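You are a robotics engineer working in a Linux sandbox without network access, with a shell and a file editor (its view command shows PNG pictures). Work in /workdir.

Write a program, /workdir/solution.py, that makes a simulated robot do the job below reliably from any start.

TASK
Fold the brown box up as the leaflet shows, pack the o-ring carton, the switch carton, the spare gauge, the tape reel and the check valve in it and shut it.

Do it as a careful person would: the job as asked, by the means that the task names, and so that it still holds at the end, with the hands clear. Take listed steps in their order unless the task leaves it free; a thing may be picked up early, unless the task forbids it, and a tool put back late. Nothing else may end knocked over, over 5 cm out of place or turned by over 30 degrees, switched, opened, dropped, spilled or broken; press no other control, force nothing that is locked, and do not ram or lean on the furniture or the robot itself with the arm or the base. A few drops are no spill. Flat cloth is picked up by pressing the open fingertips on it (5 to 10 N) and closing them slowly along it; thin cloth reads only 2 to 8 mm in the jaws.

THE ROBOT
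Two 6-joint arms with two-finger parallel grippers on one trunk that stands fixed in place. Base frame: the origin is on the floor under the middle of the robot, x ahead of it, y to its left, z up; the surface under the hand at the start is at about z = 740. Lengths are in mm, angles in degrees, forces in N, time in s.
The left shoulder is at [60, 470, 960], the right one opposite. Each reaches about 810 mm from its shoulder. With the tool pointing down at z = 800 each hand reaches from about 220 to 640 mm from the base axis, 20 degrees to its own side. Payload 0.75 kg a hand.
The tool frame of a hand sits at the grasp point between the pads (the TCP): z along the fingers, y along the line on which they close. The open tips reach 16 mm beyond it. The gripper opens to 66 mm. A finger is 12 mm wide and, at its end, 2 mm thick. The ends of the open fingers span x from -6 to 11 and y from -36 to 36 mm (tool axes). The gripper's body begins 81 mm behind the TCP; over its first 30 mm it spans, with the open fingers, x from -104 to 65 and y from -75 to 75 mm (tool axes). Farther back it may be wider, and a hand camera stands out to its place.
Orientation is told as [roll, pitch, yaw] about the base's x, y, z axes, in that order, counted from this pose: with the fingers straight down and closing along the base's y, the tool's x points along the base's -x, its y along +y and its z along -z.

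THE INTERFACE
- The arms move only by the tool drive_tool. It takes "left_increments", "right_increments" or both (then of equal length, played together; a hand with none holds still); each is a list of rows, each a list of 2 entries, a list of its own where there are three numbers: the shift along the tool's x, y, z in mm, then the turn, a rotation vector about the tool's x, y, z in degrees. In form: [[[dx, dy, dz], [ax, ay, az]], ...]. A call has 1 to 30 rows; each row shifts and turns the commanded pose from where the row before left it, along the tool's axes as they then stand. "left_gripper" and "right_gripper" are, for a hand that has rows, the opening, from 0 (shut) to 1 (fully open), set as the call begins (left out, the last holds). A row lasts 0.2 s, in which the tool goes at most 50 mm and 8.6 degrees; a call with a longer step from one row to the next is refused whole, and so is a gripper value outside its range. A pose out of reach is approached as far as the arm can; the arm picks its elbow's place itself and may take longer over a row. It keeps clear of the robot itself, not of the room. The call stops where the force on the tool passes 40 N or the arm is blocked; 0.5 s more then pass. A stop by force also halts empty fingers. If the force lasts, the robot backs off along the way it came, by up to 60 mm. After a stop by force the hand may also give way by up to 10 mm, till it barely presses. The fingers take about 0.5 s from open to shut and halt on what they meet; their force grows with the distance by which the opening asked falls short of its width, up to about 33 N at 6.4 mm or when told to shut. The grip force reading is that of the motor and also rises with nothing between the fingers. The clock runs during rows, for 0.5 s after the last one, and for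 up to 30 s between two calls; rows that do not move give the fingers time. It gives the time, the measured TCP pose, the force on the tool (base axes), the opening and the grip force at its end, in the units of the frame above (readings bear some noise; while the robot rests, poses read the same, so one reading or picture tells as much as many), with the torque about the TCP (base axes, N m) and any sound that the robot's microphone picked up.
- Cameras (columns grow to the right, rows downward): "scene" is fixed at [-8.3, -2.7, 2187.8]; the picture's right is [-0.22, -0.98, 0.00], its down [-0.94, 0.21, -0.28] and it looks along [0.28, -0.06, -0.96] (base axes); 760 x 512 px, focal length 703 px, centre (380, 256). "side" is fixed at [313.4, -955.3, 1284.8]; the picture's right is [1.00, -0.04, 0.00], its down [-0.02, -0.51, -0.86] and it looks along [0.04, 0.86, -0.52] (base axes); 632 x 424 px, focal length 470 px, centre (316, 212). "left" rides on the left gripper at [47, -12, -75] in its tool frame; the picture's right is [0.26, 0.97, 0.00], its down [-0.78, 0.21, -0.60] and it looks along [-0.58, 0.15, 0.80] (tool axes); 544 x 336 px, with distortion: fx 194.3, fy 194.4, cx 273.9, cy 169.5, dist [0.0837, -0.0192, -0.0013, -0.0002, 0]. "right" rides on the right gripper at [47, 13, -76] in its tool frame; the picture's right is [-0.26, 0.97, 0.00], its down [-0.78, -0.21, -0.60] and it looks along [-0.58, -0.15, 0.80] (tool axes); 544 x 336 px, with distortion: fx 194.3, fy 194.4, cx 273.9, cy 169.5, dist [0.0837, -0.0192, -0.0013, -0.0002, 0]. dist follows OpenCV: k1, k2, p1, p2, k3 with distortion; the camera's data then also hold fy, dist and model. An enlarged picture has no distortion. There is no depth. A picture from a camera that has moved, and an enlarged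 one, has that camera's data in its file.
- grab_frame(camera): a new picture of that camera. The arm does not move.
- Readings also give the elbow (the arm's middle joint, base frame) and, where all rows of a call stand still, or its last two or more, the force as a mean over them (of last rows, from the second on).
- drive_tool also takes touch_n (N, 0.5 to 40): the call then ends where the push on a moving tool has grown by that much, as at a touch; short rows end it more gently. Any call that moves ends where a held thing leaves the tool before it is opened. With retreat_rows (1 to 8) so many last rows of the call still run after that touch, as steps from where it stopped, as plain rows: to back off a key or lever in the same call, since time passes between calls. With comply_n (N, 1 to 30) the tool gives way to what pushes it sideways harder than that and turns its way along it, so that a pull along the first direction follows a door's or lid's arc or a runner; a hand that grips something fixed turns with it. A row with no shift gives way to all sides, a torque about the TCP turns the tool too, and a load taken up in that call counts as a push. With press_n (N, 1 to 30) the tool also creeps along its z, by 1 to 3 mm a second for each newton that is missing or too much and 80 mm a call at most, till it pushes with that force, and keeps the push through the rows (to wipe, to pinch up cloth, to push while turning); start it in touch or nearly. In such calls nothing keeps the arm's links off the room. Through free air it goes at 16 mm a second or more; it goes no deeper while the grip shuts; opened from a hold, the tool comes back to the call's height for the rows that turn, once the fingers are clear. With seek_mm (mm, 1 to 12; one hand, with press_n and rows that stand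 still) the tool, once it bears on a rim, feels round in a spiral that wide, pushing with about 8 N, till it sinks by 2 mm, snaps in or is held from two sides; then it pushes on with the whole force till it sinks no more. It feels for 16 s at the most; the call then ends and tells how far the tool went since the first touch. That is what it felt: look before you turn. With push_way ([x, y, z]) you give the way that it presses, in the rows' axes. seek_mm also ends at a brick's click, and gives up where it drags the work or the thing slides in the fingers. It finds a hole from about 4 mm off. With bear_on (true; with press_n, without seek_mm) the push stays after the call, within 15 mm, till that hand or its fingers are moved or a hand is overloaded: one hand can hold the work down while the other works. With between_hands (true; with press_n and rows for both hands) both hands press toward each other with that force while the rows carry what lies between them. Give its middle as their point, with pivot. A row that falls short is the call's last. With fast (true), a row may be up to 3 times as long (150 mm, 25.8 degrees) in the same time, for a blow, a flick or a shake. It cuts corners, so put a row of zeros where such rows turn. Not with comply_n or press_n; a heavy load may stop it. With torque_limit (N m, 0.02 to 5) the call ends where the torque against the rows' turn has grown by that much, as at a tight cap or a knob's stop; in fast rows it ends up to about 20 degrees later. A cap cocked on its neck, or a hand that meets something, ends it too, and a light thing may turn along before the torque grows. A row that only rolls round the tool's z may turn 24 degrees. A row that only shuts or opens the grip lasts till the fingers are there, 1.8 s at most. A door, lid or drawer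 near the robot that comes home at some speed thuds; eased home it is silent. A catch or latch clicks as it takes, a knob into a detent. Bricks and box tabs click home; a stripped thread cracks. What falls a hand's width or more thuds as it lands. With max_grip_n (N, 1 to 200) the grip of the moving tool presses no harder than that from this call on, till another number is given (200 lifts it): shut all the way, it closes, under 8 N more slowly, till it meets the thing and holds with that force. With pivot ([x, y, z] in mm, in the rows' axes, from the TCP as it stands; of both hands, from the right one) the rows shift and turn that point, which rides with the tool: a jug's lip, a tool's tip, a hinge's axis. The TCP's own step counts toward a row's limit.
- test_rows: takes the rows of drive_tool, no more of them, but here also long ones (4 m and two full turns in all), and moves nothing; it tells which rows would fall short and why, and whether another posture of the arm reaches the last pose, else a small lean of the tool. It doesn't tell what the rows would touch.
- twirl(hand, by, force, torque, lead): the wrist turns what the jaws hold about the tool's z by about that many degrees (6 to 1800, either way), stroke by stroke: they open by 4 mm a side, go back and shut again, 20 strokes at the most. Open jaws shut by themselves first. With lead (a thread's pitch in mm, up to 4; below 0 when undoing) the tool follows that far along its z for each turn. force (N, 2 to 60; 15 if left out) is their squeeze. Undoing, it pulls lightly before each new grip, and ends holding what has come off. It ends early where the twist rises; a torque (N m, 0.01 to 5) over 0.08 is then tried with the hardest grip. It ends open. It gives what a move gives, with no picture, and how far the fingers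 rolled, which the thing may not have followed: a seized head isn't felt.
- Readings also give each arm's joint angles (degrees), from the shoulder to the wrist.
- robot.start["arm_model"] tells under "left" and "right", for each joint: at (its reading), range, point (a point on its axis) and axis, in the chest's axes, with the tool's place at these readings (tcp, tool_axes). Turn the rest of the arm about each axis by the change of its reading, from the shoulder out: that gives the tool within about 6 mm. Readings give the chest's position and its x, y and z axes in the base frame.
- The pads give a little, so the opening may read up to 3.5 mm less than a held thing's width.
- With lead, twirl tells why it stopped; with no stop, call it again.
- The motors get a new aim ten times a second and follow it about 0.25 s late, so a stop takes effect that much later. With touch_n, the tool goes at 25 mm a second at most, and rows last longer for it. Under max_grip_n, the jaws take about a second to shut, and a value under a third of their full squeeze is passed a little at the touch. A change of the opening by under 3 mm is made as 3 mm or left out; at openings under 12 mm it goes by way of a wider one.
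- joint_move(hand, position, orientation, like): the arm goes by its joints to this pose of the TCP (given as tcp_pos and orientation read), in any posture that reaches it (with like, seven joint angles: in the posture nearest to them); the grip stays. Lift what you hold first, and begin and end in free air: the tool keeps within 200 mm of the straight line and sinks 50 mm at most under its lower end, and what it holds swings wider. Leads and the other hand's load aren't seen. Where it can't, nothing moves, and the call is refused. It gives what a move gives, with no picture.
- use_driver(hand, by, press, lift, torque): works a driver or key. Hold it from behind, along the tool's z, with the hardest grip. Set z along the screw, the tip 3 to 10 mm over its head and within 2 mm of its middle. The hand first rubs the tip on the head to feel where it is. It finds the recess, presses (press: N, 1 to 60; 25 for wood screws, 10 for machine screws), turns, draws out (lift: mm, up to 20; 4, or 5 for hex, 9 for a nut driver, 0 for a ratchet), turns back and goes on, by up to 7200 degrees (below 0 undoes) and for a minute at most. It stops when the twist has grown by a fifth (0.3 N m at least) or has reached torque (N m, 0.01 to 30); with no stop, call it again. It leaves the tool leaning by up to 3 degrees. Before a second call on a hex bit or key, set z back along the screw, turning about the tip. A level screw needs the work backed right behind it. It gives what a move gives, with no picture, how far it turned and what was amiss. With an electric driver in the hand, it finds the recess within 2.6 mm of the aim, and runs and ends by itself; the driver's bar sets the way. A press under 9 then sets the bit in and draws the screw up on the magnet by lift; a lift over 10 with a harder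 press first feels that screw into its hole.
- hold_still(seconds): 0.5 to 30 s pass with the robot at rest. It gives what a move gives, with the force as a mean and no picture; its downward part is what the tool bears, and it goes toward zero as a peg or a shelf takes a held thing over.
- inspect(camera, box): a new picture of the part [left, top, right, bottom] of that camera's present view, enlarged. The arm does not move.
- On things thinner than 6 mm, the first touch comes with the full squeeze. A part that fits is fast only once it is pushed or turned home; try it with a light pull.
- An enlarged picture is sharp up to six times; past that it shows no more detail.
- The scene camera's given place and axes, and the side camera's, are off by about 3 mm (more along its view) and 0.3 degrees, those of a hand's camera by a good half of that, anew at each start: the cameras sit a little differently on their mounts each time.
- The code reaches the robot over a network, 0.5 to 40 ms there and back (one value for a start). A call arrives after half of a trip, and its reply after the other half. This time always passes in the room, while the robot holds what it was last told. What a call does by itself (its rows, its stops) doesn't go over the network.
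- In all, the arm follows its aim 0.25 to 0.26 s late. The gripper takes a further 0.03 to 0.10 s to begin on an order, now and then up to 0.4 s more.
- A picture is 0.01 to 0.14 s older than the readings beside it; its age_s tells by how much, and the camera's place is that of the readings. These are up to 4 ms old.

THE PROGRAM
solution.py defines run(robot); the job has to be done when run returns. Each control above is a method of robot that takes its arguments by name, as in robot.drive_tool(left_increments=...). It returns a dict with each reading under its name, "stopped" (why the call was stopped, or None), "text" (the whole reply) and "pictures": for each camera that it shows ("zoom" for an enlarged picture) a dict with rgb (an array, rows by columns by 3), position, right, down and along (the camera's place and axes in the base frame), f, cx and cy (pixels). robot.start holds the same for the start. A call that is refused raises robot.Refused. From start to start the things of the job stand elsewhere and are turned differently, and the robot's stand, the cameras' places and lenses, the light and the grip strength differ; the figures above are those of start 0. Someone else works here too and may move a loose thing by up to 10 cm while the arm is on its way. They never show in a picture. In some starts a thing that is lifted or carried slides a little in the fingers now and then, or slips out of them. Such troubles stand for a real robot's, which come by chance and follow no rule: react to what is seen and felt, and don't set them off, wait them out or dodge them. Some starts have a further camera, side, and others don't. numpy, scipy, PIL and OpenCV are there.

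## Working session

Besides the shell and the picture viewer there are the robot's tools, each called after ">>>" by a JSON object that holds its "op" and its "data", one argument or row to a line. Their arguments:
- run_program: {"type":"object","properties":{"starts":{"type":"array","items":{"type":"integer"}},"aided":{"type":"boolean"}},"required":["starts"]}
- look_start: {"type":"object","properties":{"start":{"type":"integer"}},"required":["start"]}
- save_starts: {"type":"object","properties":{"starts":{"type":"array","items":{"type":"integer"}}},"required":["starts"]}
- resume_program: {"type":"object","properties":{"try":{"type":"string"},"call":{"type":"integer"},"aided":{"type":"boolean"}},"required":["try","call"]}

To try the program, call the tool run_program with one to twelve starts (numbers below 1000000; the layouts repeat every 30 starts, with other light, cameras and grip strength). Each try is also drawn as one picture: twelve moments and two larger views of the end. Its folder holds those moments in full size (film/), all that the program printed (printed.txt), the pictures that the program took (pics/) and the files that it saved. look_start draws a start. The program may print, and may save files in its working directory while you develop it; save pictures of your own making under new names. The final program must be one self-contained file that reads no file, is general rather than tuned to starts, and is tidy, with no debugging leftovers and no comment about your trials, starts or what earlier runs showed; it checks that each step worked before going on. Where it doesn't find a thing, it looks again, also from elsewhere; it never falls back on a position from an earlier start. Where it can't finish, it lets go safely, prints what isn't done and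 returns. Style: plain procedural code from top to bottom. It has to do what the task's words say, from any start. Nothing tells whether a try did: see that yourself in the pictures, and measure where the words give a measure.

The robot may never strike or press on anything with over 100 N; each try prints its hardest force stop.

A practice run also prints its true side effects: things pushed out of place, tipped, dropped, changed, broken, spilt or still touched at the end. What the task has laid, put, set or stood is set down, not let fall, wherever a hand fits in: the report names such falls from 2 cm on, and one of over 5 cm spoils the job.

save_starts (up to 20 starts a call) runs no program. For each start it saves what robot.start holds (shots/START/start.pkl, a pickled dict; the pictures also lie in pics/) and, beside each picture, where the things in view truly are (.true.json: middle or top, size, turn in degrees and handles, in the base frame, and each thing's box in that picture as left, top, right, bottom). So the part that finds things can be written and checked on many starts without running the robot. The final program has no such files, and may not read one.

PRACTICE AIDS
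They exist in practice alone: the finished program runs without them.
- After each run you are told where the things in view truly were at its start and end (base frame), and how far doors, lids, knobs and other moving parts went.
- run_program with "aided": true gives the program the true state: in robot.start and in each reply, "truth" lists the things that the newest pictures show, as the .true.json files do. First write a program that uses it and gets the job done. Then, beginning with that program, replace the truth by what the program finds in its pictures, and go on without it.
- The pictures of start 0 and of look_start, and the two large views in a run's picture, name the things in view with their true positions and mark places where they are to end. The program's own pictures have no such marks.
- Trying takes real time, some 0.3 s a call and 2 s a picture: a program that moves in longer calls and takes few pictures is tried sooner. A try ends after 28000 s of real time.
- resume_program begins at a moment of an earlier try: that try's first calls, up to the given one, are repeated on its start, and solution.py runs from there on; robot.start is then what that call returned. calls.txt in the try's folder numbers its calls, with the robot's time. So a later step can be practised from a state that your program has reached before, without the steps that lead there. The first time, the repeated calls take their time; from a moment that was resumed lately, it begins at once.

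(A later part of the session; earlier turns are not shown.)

>>> {"op": "run_program", "data": {
  "starts": [0,1,2,3,4,5,7,9,11,13,15,18],
  "aided": true
}}

```text
start 0: the program ran to its end; ended at 1092 s after 475 calls; force stops 1, the hardest at 44 N; side effects: none; picture: runs/061_start0/film.png
truly, at the start (base frame, mm): brown box middle [333.0, 23.0, 741.0], turned -176.0 degrees; o-ring carton middle [360.0, 293.0, 750.0], turned -36.0 degrees; brown box inside top [334.0, 21.0, 743.0], turned -176.0 degrees; switch carton middle [650.0, -234.0, 750.0], turned 8.0 degrees; spare gauge middle [391.0, -499.0, 751.0], turned -63.0 degrees; tape reel middle [291.0, 381.0, 748.0], turned -154.0 degrees; check valve middle [244.0, -366.0, 750.0], turned -82.0 degrees; brown box lid middle [349.0, -198.0, 741.0], turned to 0.0 degrees (shut 90.0, open 0.0); brown box back wall middle [342.0, -90.0, 741.0], turned to -0.0 degrees (shut 90.0, open 0.0); brown box right lid wing middle [232.0, -210.0, 741.0], turned to 0.0 degrees (shut 90.0, open 0.0); brown box right back ear middle [214.0, -98.0, 741.0], turned to 0.0 degrees (shut 90.0, open 0.0); brown box right side middle [206.0, 14.0, 741.0], turned to 0.0 degrees (shut 90.0, open 0.0); brown box front wall middle [325.0, 136.0, 741.0], turned to -0.0 degrees (shut 90.0, open 0.0); brown box right front ear middle [198.0, 126.0, 741.0], turned to -0.0 degrees (shut 90.0, open 0.0); brown box wall top middle [323.0, 166.0, 741.0], turned to -0.0 degrees (shut 90.0, open 0.0); brown box lid flap middle [357.0, -301.0, 741.0], turned to 0.0 degrees (shut 90.0, open 0.0)
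truly, at the end (base frame, mm): brown box middle [357.0, 7.0, 741.0], turned -178.0 degrees; o-ring carton middle [420.0, 420.0, 750.0], turned -8.0 degrees; brown box inside top [357.0, 6.0, 743.0], turned -178.0 degrees; switch carton middle [650.0, -234.0, 750.0], turned 8.0 degrees; spare gauge middle [391.0, -499.0, 751.0], turned -63.0 degrees; tape reel middle [291.0, 381.0, 748.0], turned -154.0 degrees; check valve middle [510.0, -441.0, 750.0], turned -177.0 degrees; brown box lid flap middle [367.0, -317.0, 742.0], turned to 0.2 degrees (shut 90.0, open 0.0)
truly, parts that move: brown box lid turns from 90 (shut) to 0 (open) degrees: 0 at the start, -0.1 to 0 on the way, -0 at the end; brown box back wall turns from 90 (shut) to 0 (open) degrees: -0 at the start, -0 to 0.2 on the way, 0 at the end; brown box right lid wing turns from 90 (shut) to 0 (open) degrees: 0 at the start, 0 to 0.2 on the way, 0.2 at the end; brown box right back ear turns from 90 (shut) to 0 (open) degrees: 0 at the start, -78.5 to 0.1 on the way, -39.9 at the end; brown box right side turns from 90 (shut) to 0 (open) degrees: 0 at the start, 0 to 161.2 on the way, 90.1 at the end; brown box front wall turns from 90 (shut) to 0 (open) degrees: -0 at the start, -0 to 0.3 on the way, 0.3 at the end; brown box right front ear turns from 90 (shut) to 0 (open) degrees: -0 at the start, -78.5 to -0 on the way, -39.9 at the end; brown box wall top turns from 90 (shut) to 0 (open) degrees: -0 at the start, -0 to -0 on the way, -0 at the end
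FAILED turning the ears in the front ear+ does not stay in

start 1: the program ran to its end; ended at 1157 s after 502 calls; force stops 1, the hardest at 43 N; side effects: none; picture: runs/061_start1/film.png
truly, at the start (base frame, mm): brown box middle [456.0, 88.0, 741.0], turned -177.0 degrees; o-ring carton middle [403.0, 338.0, 750.0], turned -61.0 degrees; brown box inside top [456.0, 86.0, 743.0], turned -177.0 degrees; switch carton middle [512.0, -358.0, 750.0], turned -110.0 degrees; spare gauge middle [427.0, -325.0, 751.0], turned 41.0 degrees; tape reel middle [641.0, 404.0, 748.0], turned -18.0 degrees; check valve middle [335.0, -287.0, 750.0], turned -39.0 degrees; brown box right front ear middle [322.0, 193.0, 741.0], turned to -0.0 degrees (shut 90.0, open 0.0); brown box right side middle [328.0, 81.0, 741.0], turned to 0.0 degrees (shut 90.0, open 0.0); brown box front wall middle [450.0, 201.0, 741.0], turned to -0.0 degrees (shut 90.0, open 0.0); brown box wall top middle [449.0, 231.0, 741.0], turned to -0.0 degrees (shut 90.0, open 0.0); brown box inner wall middle [447.0, 260.0, 741.0], turned to -0.0 degrees (shut 90.0, open 0.0); brown box right back ear middle [334.0, -31.0, 741.0], turned to 0.0 degrees (shut 90.0, open 0.0); brown box back wall middle [462.0, -25.0, 741.0], turned to -0.0 degrees (shut 90.0, open 0.0); brown box right lid wing middle [351.0, -143.0, 741.0], turned to 0.0 degrees (shut 90.0, open 0.0); brown box left front ear middle [578.0, 207.0, 741.0], turned to -0.0 degrees (shut 90.0, open 0.0)
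truly, at the end (base frame, mm): brown box middle [378.0, 8.0, 741.0], turned -176.0 degrees; o-ring carton middle [434.0, 417.0, 750.0], turned -9.0 degrees; brown box inside top [379.0, 6.0, 743.0], turned -176.0 degrees; switch carton middle [487.0, -444.0, 750.0], turned 4.0 degrees; spare gauge middle [405.0, -505.0, 751.0], turned 82.0 degrees; tape reel middle [641.0, 404.0, 748.0], turned -18.0 degrees; check valve middle [487.0, -544.0, 750.0], turned 170.0 degrees; brown box lid flap middle [402.0, -316.0, 742.0], turned to 0.0 degrees (shut 90.0, open 0.0)
truly, parts that move: brown box right front ear turns from 90 (shut) to 0 (open) degrees: -0 at the start, -78.4 to 172 on the way, 89.6 at the end; brown box right side turns from 90 (shut) to 0 (open) degrees: 0 at the start, 0 to 161.1 on the way, 90 at the end; brown box front wall turns from 90 (shut) to 0 (open) degrees: -0 at the start, -0.2 to 90.7 on the way, 89.8 at the end; brown box wall top turns from 90 (shut) to 0 (open) degrees: -0 at the start, -0 to 97.2 on the way, 69.6 at the end; brown box inner wall turns from 90 (shut) to 0 (open) degrees: -0 at the start, -0 to 110.1 on the way, 108.7 at the end; brown box right back ear turns from 90 (shut) to 0 (open) degrees: 0 at the start, -77.3 to 172 on the way, 94.8 at the end; brown box back wall turns from 90 (shut) to 0 (open) degrees: -0 at the start, -0.4 to 0.2 on the way, 0.1 at the end; brown box right lid wing turns from 90 (shut) to 0 (open) degrees: 0 at the start, 0 to 0.3 on the way, 0.2 at the end
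FAILED locking the front wall no click

start 2: the program ran to its end; ended at 1545 s after 689 calls; force stops 2, the hardest at 44 N; side effects: none; picture: runs/061_start2/film.png
truly, at the start (base frame, mm): brown box middle [423.0, 66.0, 741.0], turned 145.0 degrees; o-ring carton middle [528.0, 314.0, 750.0], turned 22.0 degrees; brown box inside top [422.0, 65.0, 743.0], turned 145.0 degrees; switch carton middle [309.0, -334.0, 750.0], turned -34.0 degrees; spare gauge middle [353.0, -452.0, 751.0], turned -48.0 degrees; tape reel middle [339.0, 315.0, 748.0], turned -119.0 degrees; check valve middle [398.0, -341.0, 750.0], turned 8.0 degrees; brown box right side middle [318.0, 139.0, 741.0], turned to 0.0 degrees (shut 90.0, open 0.0); brown box front wall middle [488.0, 159.0, 741.0], turned to -0.0 degrees (shut 90.0, open 0.0); brown box right front ear middle [383.0, 232.0, 741.0], turned to -0.0 degrees (shut 90.0, open 0.0); brown box left lid wing middle [391.0, -186.0, 741.0], turned to 0.0 degrees (shut 90.0, open 0.0); brown box wall top middle [505.0, 183.0, 741.0], turned to -0.0 degrees (shut 90.0, open 0.0); brown box inner wall middle [522.0, 207.0, 741.0], turned to -0.0 degrees (shut 90.0, open 0.0); brown box lid middle [297.0, -115.0, 741.0], turned to 0.0 degrees (shut 90.0, open 0.0); brown box lid flap middle [237.0, -200.0, 741.0], turned to 0.0 degrees (shut 90.0, open 0.0); brown box back wall middle [358.0, -27.0, 741.0], turned to -0.0 degrees (shut 90.0, open 0.0)
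truly, at the end (base frame, mm): brown box middle [372.0, 5.0, 741.0], turned -178.0 degrees; o-ring carton middle [464.0, 419.0, 750.0], turned -7.0 degrees; brown box inside top [372.0, 3.0, 743.0], turned -178.0 degrees; switch carton middle [550.0, -404.0, 750.0], turned 7.0 degrees; spare gauge middle [353.0, -452.0, 751.0], turned -48.0 degrees; tape reel middle [344.0, 419.0, 748.0], turned -129.0 degrees; check valve middle [456.0, -480.0, 750.0], turned -2.0 degrees; brown box lid flap middle [381.0, -320.0, 742.0], turned to 0.0 degrees (shut 90.0, open 0.0)
truly, parts that move: brown box right side turns from 90 (shut) to 0 (open) degrees: 0 at the start, 0 to 161 on the way, 90 at the end; brown box front wall turns from 90 (shut) to 0 (open) degrees: -0 at the start, -0.2 to 90.7 on the way, 89.8 at the end; brown box right front ear turns from 90 (shut) to 0 (open) degrees: -0 at the start, -78 to 172 on the way, 89.6 at the end; brown box left lid wing turns from 90 (shut) to 0 (open) degrees: 0 at the start, 0 to 0.3 on the way, 0.3 at the end; brown box wall top turns from 90 (shut) to 0 (open) degrees: -0 at the start, -0 to 97.2 on the way, 69.6 at the end; brown box inner wall turns from 90 (shut) to 0 (open) degrees: -0 at the start, -0.1 to 110.1 on the way, 108.7 at the end; brown box lid turns from 90 (shut) to 0 (open) degrees: 0 at the start, -0.1 to 0 on the way, -0 at the end; brown box lid flap turns from 90 (shut) to 0 (open) degrees: 0 at the start, 0 to 0.1 on the way, 0 at the end
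FAILED locking the front wall no click

start 3: the program ran to its end; ended at 1102 s after 481 calls; force stops 2, the hardest at 44 N; side effects: none; picture: runs/061_start3/film.png
truly, at the start (base frame, mm): brown box middle [438.0, 29.0, 741.0], turned 164.0 degrees; o-ring carton middle [306.0, 309.0, 750.0], turned -158.0 degrees; brown box inside top [438.0, 27.0, 743.0], turned 164.0 degrees; switch carton middle [652.0, -272.0, 750.0], turned -115.0 degrees; spare gauge middle [365.0, -387.0, 751.0], turned 84.0 degrees; tape reel middle [466.0, 343.0, 748.0], turned 149.0 degrees; check valve middle [530.0, -437.0, 750.0], turned 14.0 degrees; brown box right side middle [315.0, 65.0, 741.0], turned to 0.0 degrees (shut 90.0, open 0.0); brown box right front ear middle [347.0, 173.0, 741.0], turned to -0.0 degrees (shut 90.0, open 0.0); brown box front wall middle [470.0, 138.0, 741.0], turned to -0.0 degrees (shut 90.0, open 0.0); brown box wall top middle [478.0, 166.0, 741.0], turned to -0.0 degrees (shut 90.0, open 0.0); brown box right back ear middle [284.0, -43.0, 741.0], turned to 0.0 degrees (shut 90.0, open 0.0); brown box right lid wing middle [263.0, -154.0, 741.0], turned to 0.0 degrees (shut 90.0, open 0.0); brown box inner wall middle [486.0, 195.0, 741.0], turned to -0.0 degrees (shut 90.0, open 0.0); brown box lid middle [376.0, -183.0, 741.0], turned to 0.0 degrees (shut 90.0, open 0.0); brown box back wall middle [407.0, -80.0, 741.0], turned to -0.0 degrees (shut 90.0, open 0.0)
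truly, at the end (base frame, mm): brown box middle [381.0, 18.0, 741.0], turned -175.0 degrees; o-ring carton middle [428.0, 522.0, 750.0], turned 8.0 degrees; brown box inside top [381.0, 16.0, 743.0], turned -175.0 degrees; switch carton middle [652.0, -272.0, 750.0], turned -115.0 degrees; spare gauge middle [413.0, -438.0, 751.0], turned 93.0 degrees; tape reel middle [462.0, 423.0, 748.0], turned 141.0 degrees; check valve middle [530.0, -437.0, 750.0], turned 14.0 degrees; brown box lid flap middle [409.0, -305.0, 742.0], turned to 0.0 degrees (shut 90.0, open 0.0)
truly, parts that move: brown box right side turns from 90 (shut) to 0 (open) degrees: 0 at the start, 0 to 161.1 on the way, 90 at the end; brown box right front ear turns from 90 (shut) to 0 (open) degrees: -0 at the start, -78.3 to 172 on the way, 89.6 at the end; brown box front wall turns from 90 (shut) to 0 (open) degrees: -0 at the start, -0.1 to 90.7 on the way, 89.8 at the end; brown box wall top turns from 90 (shut) to 0 (open) degrees: -0 at the start, -0 to 97.2 on the way, 69.7 at the end; brown box right back ear turns from 90 (shut) to 0 (open) degrees: 0 at the start, -78.3 to 172 on the way, 94.3 at the end; brown box right lid wing turns from 90 (shut) to 0 (open) degrees: 0 at the start, 0 to 0.2 on the way, 0.2 at the end; brown box inner wall turns from 90 (shut) to 0 (open) degrees: -0 at the start, -0.1 to 110.4 on the way, 108.4 at the end; brown box lid turns from 90 (shut) to 0 (open) degrees: 0 at the start, -0.1 to 0 on the way, 0 at the end
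FAILED locking the front wall no click

start 4: the program ran to its end; ended at 1159 s after 499 calls; force stops 1, the hardest at 40 N; side effects: none; picture: runs/061_start4/film.png
truly, at the start (base frame, mm): brown box middle [456.0, -91.0, 741.0], turned 13.0 degrees; o-ring carton middle [393.0, 314.0, 750.0], turned 174.0 degrees; brown box inside top [455.0, -90.0, 743.0], turned 13.0 degrees; switch carton middle [631.0, -283.0, 750.0], turned -103.0 degrees; spare gauge middle [431.0, -486.0, 751.0], turned -89.0 degrees; tape reel middle [401.0, 428.0, 748.0], turned -18.0 degrees; check valve middle [556.0, -348.0, 750.0], turned 71.0 degrees; brown box wall top middle [487.0, -231.0, 741.0], turned to -0.0 degrees (shut 90.0, open 0.0); brown box inner wall middle [493.0, -260.0, 741.0], turned to -0.0 degrees (shut 90.0, open 0.0); brown box front wall middle [480.0, -202.0, 741.0], turned to -0.0 degrees (shut 90.0, open 0.0); brown box left front ear middle [355.0, -229.0, 741.0], turned to -0.0 degrees (shut 90.0, open 0.0); brown box left lid wing middle [292.0, 102.0, 741.0], turned to 0.0 degrees (shut 90.0, open 0.0); brown box lid middle [407.0, 125.0, 741.0], turned to 0.0 degrees (shut 90.0, open 0.0); brown box left back ear middle [306.0, -10.0, 741.0], turned to 0.0 degrees (shut 90.0, open 0.0); brown box back wall middle [431.0, 19.0, 741.0], turned to -0.0 degrees (shut 90.0, open 0.0); brown box left side middle [330.0, -119.0, 741.0], turned to 0.0 degrees (shut 90.0, open 0.0)
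truly, at the end (base frame, mm): brown box middle [382.0, -7.0, 741.0], turned -5.0 degrees; o-ring carton middle [514.0, 423.0, 750.0], turned 174.0 degrees; brown box inside top [382.0, -5.0, 743.0], turned -5.0 degrees; switch carton middle [571.0, -478.0, 750.0], turned -44.0 degrees; spare gauge middle [431.0, -486.0, 751.0], turned -89.0 degrees; tape reel middle [401.0, 428.0, 748.0], turned -18.0 degrees; check valve middle [520.0, -417.0, 750.0], turned 7.0 degrees; brown box lid flap middle [413.0, 317.0, 742.0], turned to 0.0 degrees (shut 90.0, open 0.0); brown box left lid wing middle [286.0, 228.0, 742.0], turned to 0.5 degrees (shut 90.0, open 0.0)
truly, parts that move: brown box wall top turns from 90 (shut) to 0 (open) degrees: -0 at the start, -0.5 to 29.5 on the way, 11.5 at the end; brown box inner wall turns from 90 (shut) to 0 (open) degrees: -0 at the start, -0 to 138.9 on the way, 78.3 at the end; brown box front wall turns from 90 (shut) to 0 (open) degrees: -0 at the start, -0.2 to 90.6 on the way, 45.9 at the end; brown box left front ear turns from 90 (shut) to 0 (open) degrees: -0 at the start, -78.8 to 172 on the way, 90 at the end; brown box left lid wing turns from 90 (shut) to 0 (open) degrees: 0 at the start, 0 to 0.5 on the way, 0.5 at the end; brown box lid turns from 90 (shut) to 0 (open) degrees: 0 at the start, -0.1 to 0 on the way, -0 at the end; brown box left back ear turns from 90 (shut) to 0 (open) degrees: 0 at the start, -75.8 to 172 on the way, 94.4 at the end; brown box back wall turns from 90 (shut) to 0 (open) degrees: -0 at the start, -0 to 0.3 on the way, 0 at the end
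FAILED locking the front wall no click

start 5: the program ran to its end; ended at 1182 s after 513 calls; force stops 0; side effects: none; picture: runs/061_start5/film.png
truly, at the start (base frame, mm): brown box middle [423.0, -63.0, 741.0], turned -19.0 degrees; o-ring carton middle [353.0, 339.0, 750.0], turned 172.0 degrees; brown box inside top [424.0, -62.0, 743.0], turned -19.0 degrees; switch carton middle [357.0, -520.0, 750.0], turned 43.0 degrees; spare gauge middle [403.0, -343.0, 751.0], turned 48.0 degrees; tape reel middle [445.0, 494.0, 748.0], turned -100.0 degrees; check valve middle [541.0, -499.0, 750.0], turned 151.0 degrees; brown box left side middle [302.0, -21.0, 741.0], turned to 0.0 degrees (shut 90.0, open 0.0); brown box left back ear middle [339.0, 85.0, 741.0], turned to 0.0 degrees (shut 90.0, open 0.0); brown box wall top middle [376.0, -198.0, 741.0], turned to -0.0 degrees (shut 90.0, open 0.0); brown box inner wall middle [366.0, -226.0, 741.0], turned to -0.0 degrees (shut 90.0, open 0.0); brown box front wall middle [386.0, -170.0, 741.0], turned to -0.0 degrees (shut 90.0, open 0.0); brown box left front ear middle [265.0, -127.0, 741.0], turned to -0.0 degrees (shut 90.0, open 0.0); brown box back wall middle [460.0, 44.0, 741.0], turned to -0.0 degrees (shut 90.0, open 0.0); brown box right front ear middle [507.0, -211.0, 741.0], turned to -0.0 degrees (shut 90.0, open 0.0); brown box left lid wing middle [386.0, 188.0, 741.0], turned to 0.0 degrees (shut 90.0, open 0.0)
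truly, at the end (base frame, mm): brown box middle [374.0, -14.0, 741.0], turned -5.0 degrees; o-ring carton middle [516.0, 415.0, 750.0], turned 174.0 degrees; brown box inside top [374.0, -12.0, 743.0], turned -5.0 degrees; switch carton middle [357.0, -520.0, 750.0], turned 43.0 degrees; spare gauge middle [431.0, -428.0, 751.0], turned 95.0 degrees; tape reel middle [445.0, 494.0, 748.0], turned -100.0 degrees; check valve middle [541.0, -499.0, 750.0], turned 151.0 degrees; brown box lid flap middle [404.0, 309.0, 742.0], turned to 0.2 degrees (shut 90.0, open 0.0)
truly, parts that move: brown box left side turns from 90 (shut) to 0 (open) degrees: 0 at the start, 0 to 161.1 on the way, 90.2 at the end; brown box left back ear turns from 90 (shut) to 0 (open) degrees: 0 at the start, -78.4 to 172 on the way, 94.5 at the end; brown box wall top turns from 90 (shut) to 0 (open) degrees: -0 at the start, -0 to 97.6 on the way, 69.7 at the end; brown box inner wall turns from 90 (shut) to 0 (open) degrees: -0 at the start, -0 to 109.9 on the way, 108.5 at the end; brown box front wall turns from 90 (shut) to 0 (open) degrees: -0 at the start, -0.2 to 90.7 on the way, 89.8 at the end; brown box left front ear turns from 90 (shut) to 0 (open) degrees: -0 at the start, -78.4 to 172 on the way, 89.6 at the end; brown box back wall turns from 90 (shut) to 0 (open) degrees: -0 at the start, -0 to 0.2 on the way, 0 at the end; brown box right front ear turns from 90 (shut) to 0 (open) degrees: -0 at the start, -75.2 to 172 on the way, 89.6 at the end
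FAILED locking the front wall no click

start 7: the program ran to its end; ended at 1168 s after 504 calls; force stops 3, the hardest at 44 N; side effects: none; picture: runs/061_start7/film.png
truly, at the start (base frame, mm): brown box middle [440.0, -68.0, 741.0], turned -3.0 degrees; o-ring carton middle [449.0, 460.0, 750.0], turned -163.0 degrees; brown box inside top [440.0, -66.0, 743.0], turned -3.0 degrees; switch carton middle [427.0, -452.0, 750.0], turned -115.0 degrees; spare gauge middle [295.0, -337.0, 751.0], turned 46.0 degrees; tape reel middle [330.0, 330.0, 748.0], turned 68.0 degrees; check valve middle [662.0, -264.0, 750.0], turned 117.0 degrees; brown box inner wall middle [432.0, -240.0, 741.0], turned to -0.0 degrees (shut 90.0, open 0.0); brown box wall top middle [433.0, -211.0, 741.0], turned to -0.0 degrees (shut 90.0, open 0.0); brown box front wall middle [435.0, -181.0, 741.0], turned to -0.0 degrees (shut 90.0, open 0.0); brown box left front ear middle [307.0, -174.0, 741.0], turned to -0.0 degrees (shut 90.0, open 0.0); brown box left back ear middle [318.0, 51.0, 741.0], turned to 0.0 degrees (shut 90.0, open 0.0); brown box left lid wing middle [334.0, 163.0, 741.0], turned to 0.0 degrees (shut 90.0, open 0.0); brown box right front ear middle [563.0, -187.0, 741.0], turned to -0.0 degrees (shut 90.0, open 0.0); brown box left side middle [312.0, -61.0, 741.0], turned to 0.0 degrees (shut 90.0, open 0.0); brown box back wall middle [446.0, 45.0, 741.0], turned to -0.0 degrees (shut 90.0, open 0.0)
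truly, at the end (base frame, mm): brown box middle [383.0, -14.0, 741.0], turned -3.0 degrees; o-ring carton middle [449.0, 460.0, 750.0], turned -163.0 degrees; brown box inside top [383.0, -12.0, 743.0], turned -3.0 degrees; switch carton middle [427.0, -452.0, 750.0], turned -115.0 degrees; spare gauge middle [530.0, -416.0, 751.0], turned 97.0 degrees; tape reel middle [421.0, 565.0, 748.0], turned 81.0 degrees; check valve middle [662.0, -264.0, 750.0], turned 117.0 degrees; brown box lid flap middle [402.0, 310.0, 742.0], turned to 0.0 degrees (shut 90.0, open 0.0)
truly, parts that move: brown box inner wall turns from 90 (shut) to 0 (open) degrees: -0 at the start, -0 to 103.6 on the way, 60.5 at the end; brown box wall top turns from 90 (shut) to 0 (open) degrees: -0 at the start, -0 to 97.1 on the way, 53.6 at the end; brown box front wall turns from 90 (shut) to 0 (open) degrees: -0 at the start, -0.3 to 90.7 on the way, 51.4 at the end; brown box left front ear turns from 90 (shut) to 0 (open) degrees: -0 at the start, -78.2 to 172 on the way, 89.2 at the end; brown box left back ear turns from 90 (shut) to 0 (open) degrees: 0 at the start, -77.9 to 172 on the way, 94.3 at the end; brown box left lid wing turns from 90 (shut) to 0 (open) degrees: 0 at the start, 0 to 0.3 on the way, 0.2 at the end; brown box right front ear turns from 90 (shut) to 0 (open) degrees: -0 at the start, -76.4 to 172 on the way, 89.2 at the end; brown box left side turns from 90 (shut) to 0 (open) degrees: 0 at the start, 0 to 161.1 on the way, 90 at the end
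FAILED locking the front wall no click

start 9: the program ran to its end; ended at 1165 s after 515 calls; force stops 1, the hardest at 44 N; side effects: none; picture: runs/061_start9/film.png
truly, at the start (base frame, mm): brown box middle [455.0, 93.0, 741.0], turned -174.0 degrees; o-ring carton middle [475.0, 353.0, 750.0], turned 171.0 degrees; brown box inside top [455.0, 91.0, 743.0], turned -174.0 degrees; switch carton middle [387.0, -437.0, 750.0], turned -147.0 degrees; spare gauge middle [469.0, -393.0, 751.0], turned -13.0 degrees; tape reel middle [580.0, 349.0, 748.0], turned 136.0 degrees; check valve middle [364.0, -351.0, 750.0], turned 31.0 degrees; brown box right lid wing middle [359.0, -142.0, 741.0], turned to 0.0 degrees (shut 90.0, open 0.0); brown box right back ear middle [338.0, -32.0, 741.0], turned to 0.0 degrees (shut 90.0, open 0.0); brown box lid middle [476.0, -128.0, 741.0], turned to 0.0 degrees (shut 90.0, open 0.0); brown box right side middle [327.0, 80.0, 741.0], turned to 0.0 degrees (shut 90.0, open 0.0); brown box right front ear middle [317.0, 192.0, 741.0], turned to -0.0 degrees (shut 90.0, open 0.0); brown box back wall middle [466.0, -20.0, 741.0], turned to -0.0 degrees (shut 90.0, open 0.0); brown box lid flap middle [486.0, -231.0, 741.0], turned to 0.0 degrees (shut 90.0, open 0.0); brown box front wall middle [444.0, 205.0, 741.0], turned to -0.0 degrees (shut 90.0, open 0.0); brown box wall top middle [441.0, 235.0, 741.0], turned to -0.0 degrees (shut 90.0, open 0.0)
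truly, at the end (base frame, mm): brown box middle [380.0, -1.0, 741.0], turned -176.0 degrees; o-ring carton middle [458.0, 420.0, 750.0], turned 174.0 degrees; brown box inside top [380.0, -2.0, 743.0], turned -176.0 degrees; switch carton middle [387.0, -437.0, 750.0], turned -147.0 degrees; spare gauge middle [502.0, -436.0, 751.0], turned 88.0 degrees; tape reel middle [618.0, 441.0, 748.0], turned 138.0 degrees; check valve middle [432.0, -537.0, 750.0], turned -11.0 degrees; brown box lid flap middle [402.0, -325.0, 742.0], turned to 0.1 degrees (shut 90.0, open 0.0); brown box right lid wing middle [278.0, -233.0, 742.0], turned to 0.2 degrees (shut 90.0, open 0.0)
truly, parts that move: brown box right lid wing turns from 90 (shut) to 0 (open) degrees: 0 at the start, 0 to 0.3 on the way, 0.2 at the end; brown box right back ear turns from 90 (shut) to 0 (open) degrees: 0 at the start, -76.8 to 172 on the way, 94.9 at the end; brown box lid turns from 90 (shut) to 0 (open) degrees: 0 at the start, -0.1 to 0 on the way, -0 at the end; brown box right side turns from 90 (shut) to 0 (open) degrees: 0 at the start, 0 to 160.7 on the way, 90 at the end; brown box right front ear turns from 90 (shut) to 0 (open) degrees: -0 at the start, -76.8 to 172 on the way, 89.2 at the end; brown box back wall turns from 90 (shut) to 0 (open) degrees: -0 at the start, -0 to 0.3 on the way, 0.2 at the end; brown box lid flap turns from 90 (shut) to 0 (open) degrees: 0 at the start, 0 to 0.1 on the way, 0.1 at the end; brown box front wall turns from 90 (shut) to 0 (open) degrees: -0 at the start, -0.2 to 90.7 on the way, 51.5 at the end
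FAILED locking the front wall no click

start 11: the program ran to its end; ended at 1015 s after 441 calls; force stops 2, the hardest at 46 N; side effects: spares box front is still touched; spares box inner is still touched; picture: runs/061_start11/film.png
truly, at the start (base frame, mm): brown box middle [451.0, 29.0, 741.0], turned 180.0 degrees; o-ring carton middle [356.0, 317.0, 750.0], turned 5.0 degrees; brown box inside top [451.0, 27.0, 743.0], turned 180.0 degrees; switch carton middle [476.0, -413.0, 750.0], turned 175.0 degrees; spare gauge middle [365.0, -374.0, 751.0], turned -156.0 degrees; tape reel middle [500.0, 465.0, 748.0], turned 98.0 degrees; check valve middle [576.0, -376.0, 750.0], turned -162.0 degrees; brown box right front ear middle [324.0, 142.0, 741.0], turned to -0.0 degrees (shut 90.0, open 0.0); brown box right side middle [323.0, 29.0, 741.0], turned to 0.0 degrees (shut 90.0, open 0.0); brown box front wall middle [452.0, 142.0, 741.0], turned to -0.0 degrees (shut 90.0, open 0.0); brown box right back ear middle [323.0, -83.0, 741.0], turned to 0.0 degrees (shut 90.0, open 0.0); brown box right lid wing middle [333.0, -195.0, 741.0], turned to 0.0 degrees (shut 90.0, open 0.0); brown box wall top middle [452.0, 172.0, 741.0], turned to -0.0 degrees (shut 90.0, open 0.0); brown box inner wall middle [452.0, 201.0, 741.0], turned to -0.0 degrees (shut 90.0, open 0.0); brown box back wall middle [451.0, -85.0, 741.0], turned to -0.0 degrees (shut 90.0, open 0.0); brown box lid middle [450.0, -193.0, 741.0], turned to 0.0 degrees (shut 90.0, open 0.0)
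truly, at the end (base frame, mm): brown box middle [327.0, 483.0, 992.0], turned 170.0 degrees; o-ring carton middle [405.0, 418.0, 750.0], turned -9.0 degrees; brown box inside top [326.0, 481.0, 994.0], turned 170.0 degrees; switch carton middle [476.0, -413.0, 750.0], turned 175.0 degrees; spare gauge middle [318.0, -435.0, 751.0], turned -158.0 degrees; tape reel middle [500.0, 465.0, 748.0], turned 98.0 degrees; check valve middle [576.0, -376.0, 750.0], turned -162.0 degrees; brown box front wall middle [338.0, 562.0, 1036.0], turned to 89.4 degrees (shut 90.0, open 0.0); brown box inner wall middle [336.0, 552.0, 1037.0], turned to 103.4 degrees (shut 90.0, open 0.0); brown box wall top middle [334.0, 553.0, 1062.0], turned to 70.9 degrees (shut 90.0, open 0.0); brown box left front ear middle [408.0, 545.0, 1041.0], turned to 89.6 degrees (shut 90.0, open 0.0); brown box right front ear middle [266.0, 571.0, 1029.0], turned to 89.6 degrees (shut 90.0, open 0.0); brown box left side middle [423.0, 459.0, 1027.0], turned to 90.0 degrees (shut 90.0, open 0.0); brown box right side middle [224.0, 496.0, 1010.0], turned to 90.0 degrees (shut 90.0, open 0.0); brown box left back ear middle [382.0, 386.0, 1008.0], turned to 93.8 degrees (shut 90.0, open 0.0); brown box right back ear middle [240.0, 412.0, 996.0], turned to 94.1 degrees (shut 90.0, open 0.0)
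truly, parts that move: brown box right front ear turns from 90 (shut) to 0 (open) degrees: -0 at the start, -77.7 to 172 on the way, 89.6 at the end; brown box right side turns from 90 (shut) to 0 (open) degrees: 0 at the start, 0 to 160.9 on the way, 90 at the end; brown box front wall turns from 90 (shut) to 0 (open) degrees: -0 at the start, -0.2 to 90.7 on the way, 89.4 at the end; brown box right back ear turns from 90 (shut) to 0 (open) degrees: 0 at the start, -77.7 to 172 on the way, 94.1 at the end; brown box right lid wing turns from 90 (shut) to 0 (open) degrees: 0 at the start, 0 to 0.2 on the way, 0.2 at the end; brown box wall top turns from 90 (shut) to 0 (open) degrees: -0 at the start, -0 to 97.2 on the way, 70.9 at the end; brown box inner wall turns from 90 (shut) to 0 (open) degrees: -0 at the start, -0.1 to 109.5 on the way, 103.4 at the end; brown box back wall turns from 90 (shut) to 0 (open) degrees: -0 at the start, -0.3 to 10.5 on the way, -0.2 at the end
FAILED locking the front wall no click

start 13: the program ran to its end; ended at 1166 s after 493 calls; force stops 1, the hardest at 41 N; side effects: none; picture: runs/061_start13/film.png
truly, at the start (base frame, mm): brown box middle [369.0, 112.0, 741.0], turned 176.0 degrees; o-ring carton middle [516.0, 391.0, 750.0], turned 110.0 degrees; brown box inside top [369.0, 110.0, 743.0], turned 176.0 degrees; switch carton middle [407.0, -316.0, 750.0], turned -80.0 degrees; spare gauge middle [224.0, -210.0, 751.0], turned 139.0 degrees; tape reel middle [424.0, 425.0, 748.0], turned 162.0 degrees; check valve middle [380.0, -427.0, 750.0], turned 49.0 degrees; brown box front wall middle [376.0, 225.0, 741.0], turned to -0.0 degrees (shut 90.0, open 0.0); brown box wall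 top middle [378.0, 255.0, 741.0], turned to -0.0 degrees (shut 90.0, open 0.0); brown box inner wall middle [380.0, 284.0, 741.0], turned to -0.0 degrees (shut 90.0, open 0.0); brown box lid middle [355.0, -109.0, 741.0], turned to 0.0 degrees (shut 90.0, open 0.0); brown box right front ear middle [248.0, 232.0, 741.0], turned to -0.0 degrees (shut 90.0, open 0.0); brown box lid flap middle [348.0, -212.0, 741.0], turned to 0.0 degrees (shut 90.0, open 0.0); brown box right lid wing middle [237.0, -105.0, 741.0], turned to 0.0 degrees (shut 90.0, open 0.0); brown box left front ear middle [504.0, 216.0, 741.0], turned to -0.0 degrees (shut 90.0, open 0.0); brown box back wall middle [362.0, -1.0, 741.0], turned to -0.0 degrees (shut 90.0, open 0.0)
truly, at the end (base frame, mm): brown box middle [375.0, 5.0, 741.0], turned -178.0 degrees; o-ring carton middle [516.0, 391.0, 750.0], turned 110.0 degrees; brown box inside top [375.0, 4.0, 743.0], turned -178.0 degrees; switch carton middle [492.0, -439.0, 750.0], turned 4.0 degrees; spare gauge middle [574.0, -385.0, 751.0], turned -44.0 degrees; tape reel middle [424.0, 425.0, 748.0], turned 162.0 degrees; check valve middle [380.0, -427.0, 750.0], turned 49.0 degrees; brown box lid flap middle [385.0, -319.0, 742.0], turned to 0.2 degrees (shut 90.0, open 0.0)
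truly, parts that move: brown box front wall turns from 90 (shut) to 0 (open) degrees: -0 at the start, -0.2 to 90.7 on the way, 89.8 at the end; brown box wall top turns from 90 (shut) to 0 (open) degrees: -0 at the start, -0 to 97.2 on the way, 69.7 at the end; brown box inner wall turns from 90 (shut) to 0 (open) degrees: -0 at the start, -0 to 109.9 on the way, 108.5 at the end; brown box lid turns from 90 (shut) to 0 (open) degrees: 0 at the start, -0.1 to 0 on the way, -0 at the end; brown box right front ear turns from 90 (shut) to 0 (open) degrees: -0 at the start, -77.9 to 172 on the way, 89.6 at the end; brown box lid flap turns from 90 (shut) to 0 (open) degrees: 0 at the start, 0 to 0.3 on the way, 0.2 at the end; brown box right lid wing turns from 90 (shut) to 0 (open) degrees: 0 at the start, 0 to 0.2 on the way, 0.1 at the end; brown box left front ear turns from 90 (shut) to 0 (open) degrees: -0 at the start, -75.5 to 172 on the way, 89.6 at the end
FAILED locking the front wall no click

start 15: the program ran to its end; ended at 864 s after 389 calls; force stops 2, the hardest at 48 N; side effects: none; picture: runs/061_start15/film.png
truly, at the start (base frame, mm): brown box middle [436.0, 50.0, 741.0], turned -164.0 degrees; o-ring carton middle [418.0, 339.0, 750.0], turned -26.0 degrees; brown box inside top [437.0, 48.0, 743.0], turned -164.0 degrees; switch carton middle [499.0, -368.0, 750.0], turned -102.0 degrees; spare gauge middle [678.0, -350.0, 751.0], turned 139.0 degrees; tape reel middle [594.0, 458.0, 748.0], turned 134.0 degrees; check valve middle [396.0, -369.0, 750.0], turned -95.0 degrees; brown box right front ear middle [282.0, 122.0, 741.0], turned to -0.0 degrees (shut 90.0, open 0.0); brown box front wall middle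 [405.0, 159.0, 741.0], turned to -0.0 degrees (shut 90.0, open 0.0); brown box right side middle [313.0, 14.0, 741.0], turned to 0.0 degrees (shut 90.0, open 0.0); brown box wall top middle [396.0, 187.0, 741.0], turned to -0.0 degrees (shut 90.0, open 0.0); brown box inner wall middle [388.0, 216.0, 741.0], turned to -0.0 degrees (shut 90.0, open 0.0); brown box right back ear middle [345.0, -94.0, 741.0], turned to 0.0 degrees (shut 90.0, open 0.0); brown box right lid wing middle [387.0, -199.0, 741.0], turned to 0.0 degrees (shut 90.0, open 0.0); brown box left front ear middle [528.0, 194.0, 741.0], turned to -0.0 degrees (shut 90.0, open 0.0); brown box back wall middle [468.0, -59.0, 741.0], turned to -0.0 degrees (shut 90.0, open 0.0)
truly, at the end (base frame, mm): brown box middle [472.0, 87.0, 741.0], turned -178.0 degrees; o-ring carton middle [433.0, 419.0, 750.0], turned -8.0 degrees; brown box inside top [472.0, 85.0, 743.0], turned -178.0 degrees; switch carton middle [481.0, -443.0, 750.0], turned 3.0 degrees; spare gauge middle [678.0, -350.0, 751.0], turned 139.0 degrees; tape reel middle [594.0, 458.0, 748.0], turned 134.0 degrees; check valve middle [393.0, -502.0, 750.0], turned -6.0 degrees; brown box inner wall middle [465.0, 259.0, 742.0], turned to -0.0 degrees (shut 90.0, open 0.0)
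truly, parts that move: brown box right front ear turns from 90 (shut) to 0 (open) degrees: -0 at the start, -0 to -0 on the way, 0 at the end; brown box front wall turns from 90 (shut) to 0 (open) degrees: -0 at the start, -0 to 0.2 on the way, 0.1 at the end; brown box right side turns from 90 (shut) to 0 (open) degrees: 0 at the start, 0 to 103.2 on the way, 52.2 at the end; brown box wall top turns from 90 (shut) to 0 (open) degrees: -0 at the start, -0 to -0 on the way, -0 at the end; brown box inner wall turns from 90 (shut) to 0 (open) degrees: -0 at the start, -0 to -0 on the way, -0 at the end; brown box right back ear turns from 90 (shut) to 0 (open) degrees: 0 at the start, 0 to 0.1 on the way, 0.1 at the end; brown box right lid wing turns from 90 (shut) to 0 (open) degrees: 0 at the start, 0 to 0.2 on the way, 0.2 at the end; brown box left front ear turns from 90 (shut) to 0 (open) degrees: -0 at the start, -74.7 to -0 on the way, -36.3 at the end
FAILED raising the sides the side+ panel does not come off the table

start 18: the program ran to its end; ended at 1126 s after 492 calls; force stops 1, the hardest at 48 N; side effects: none; picture: runs/061_start18/film.png
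truly, at the start (base frame, mm): brown box middle [385.0, 21.0, 741.0], turned -160.0 degrees; o-ring carton middle [392.0, 438.0, 750.0], turned -21.0 degrees; brown box inside top [386.0, 19.0, 743.0], turned -160.0 degrees; switch carton middle [293.0, -360.0, 750.0], turned -111.0 degrees; spare gauge middle [458.0, -373.0, 751.0], turned 125.0 degrees; tape reel middle [360.0, 308.0, 748.0], turned 153.0 degrees; check valve middle [633.0, -291.0, 750.0], turned 135.0 degrees; brown box wall top middle [336.0, 155.0, 741.0], turned to -0.0 degrees (shut 90.0, open 0.0); brown box inner wall middle [326.0, 183.0, 741.0], turned to -0.0 degrees (shut 90.0, open 0.0); brown box front wall middle [346.0, 127.0, 741.0], turned to -0.0 degrees (shut 90.0, open 0.0); brown box right back ear middle [304.0, -129.0, 741.0], turned to 0.0 degrees (shut 90.0, open 0.0); brown box right front ear middle [226.0, 82.0, 741.0], turned to -0.0 degrees (shut 90.0, open 0.0); brown box right lid wing middle [353.0, -231.0, 741.0], turned to 0.0 degrees (shut 90.0, open 0.0); brown box left front ear middle [466.0, 171.0, 741.0], turned to -0.0 degrees (shut 90.0, open 0.0); brown box back wall middle [425.0, -85.0, 741.0], turned to -0.0 degrees (shut 90.0, open 0.0); brown box right side middle [265.0, -24.0, 741.0], turned to 0.0 degrees (shut 90.0, open 0.0)
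truly, at the end (base frame, mm): brown box middle [372.0, -4.0, 741.0], turned -178.0 degrees; o-ring carton middle [392.0, 438.0, 750.0], turned -21.0 degrees; brown box inside top [372.0, -6.0, 743.0], turned -178.0 degrees; switch carton middle [255.0, -403.0, 750.0], turned -114.0 degrees; spare gauge middle [466.0, -442.0, 751.0], turned 92.0 degrees; tape reel middle [490.0, 420.0, 748.0], turned 146.0 degrees; check valve middle [485.0, -542.0, 750.0], turned -10.0 degrees; brown box lid flap middle [383.0, -329.0, 742.0], turned to 0.2 degrees (shut 90.0, open 0.0); brown box right lid wing middle [262.0, -233.0, 742.0], turned to 0.1 degrees (shut 90.0, open 0.0)
truly, parts that move: brown box wall top turns from 90 (shut) to 0 (open) degrees: -0 at the start, -0 to 97.2 on the way, 69.6 at the end; brown box inner wall turns from 90 (shut) to 0 (open) degrees: -0 at the start, -0 to 110 on the way, 108.7 at the end; brown box front wall turns from 90 (shut) to 0 (open) degrees: -0 at the start, -0.2 to 90.7 on the way, 89.8 at the end; brown box right back ear turns from 90 (shut) to 0 (open) degrees: 0 at the start, -77.4 to 172 on the way, 94.6 at the end; brown box right front ear turns from 90 (shut) to 0 (open) degrees: -0 at the start, -77.4 to 172 on the way, 89.6 at the end; brown box right lid wing turns from 90 (shut) to 0 (open) degrees: 0 at the start, 0 to 0.2 on the way, 0.1 at the end; brown box left front ear turns from 90 (shut) to 0 (open) degrees: -0 at the start, -75.1 to 172 on the way, 89.6 at the end; brown box back wall turns from 90 (shut) to 0 (open) degrees: -0 at the start, -0 to 0.2 on the way, 0 at the end
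FAILED locking the front wall no click
```

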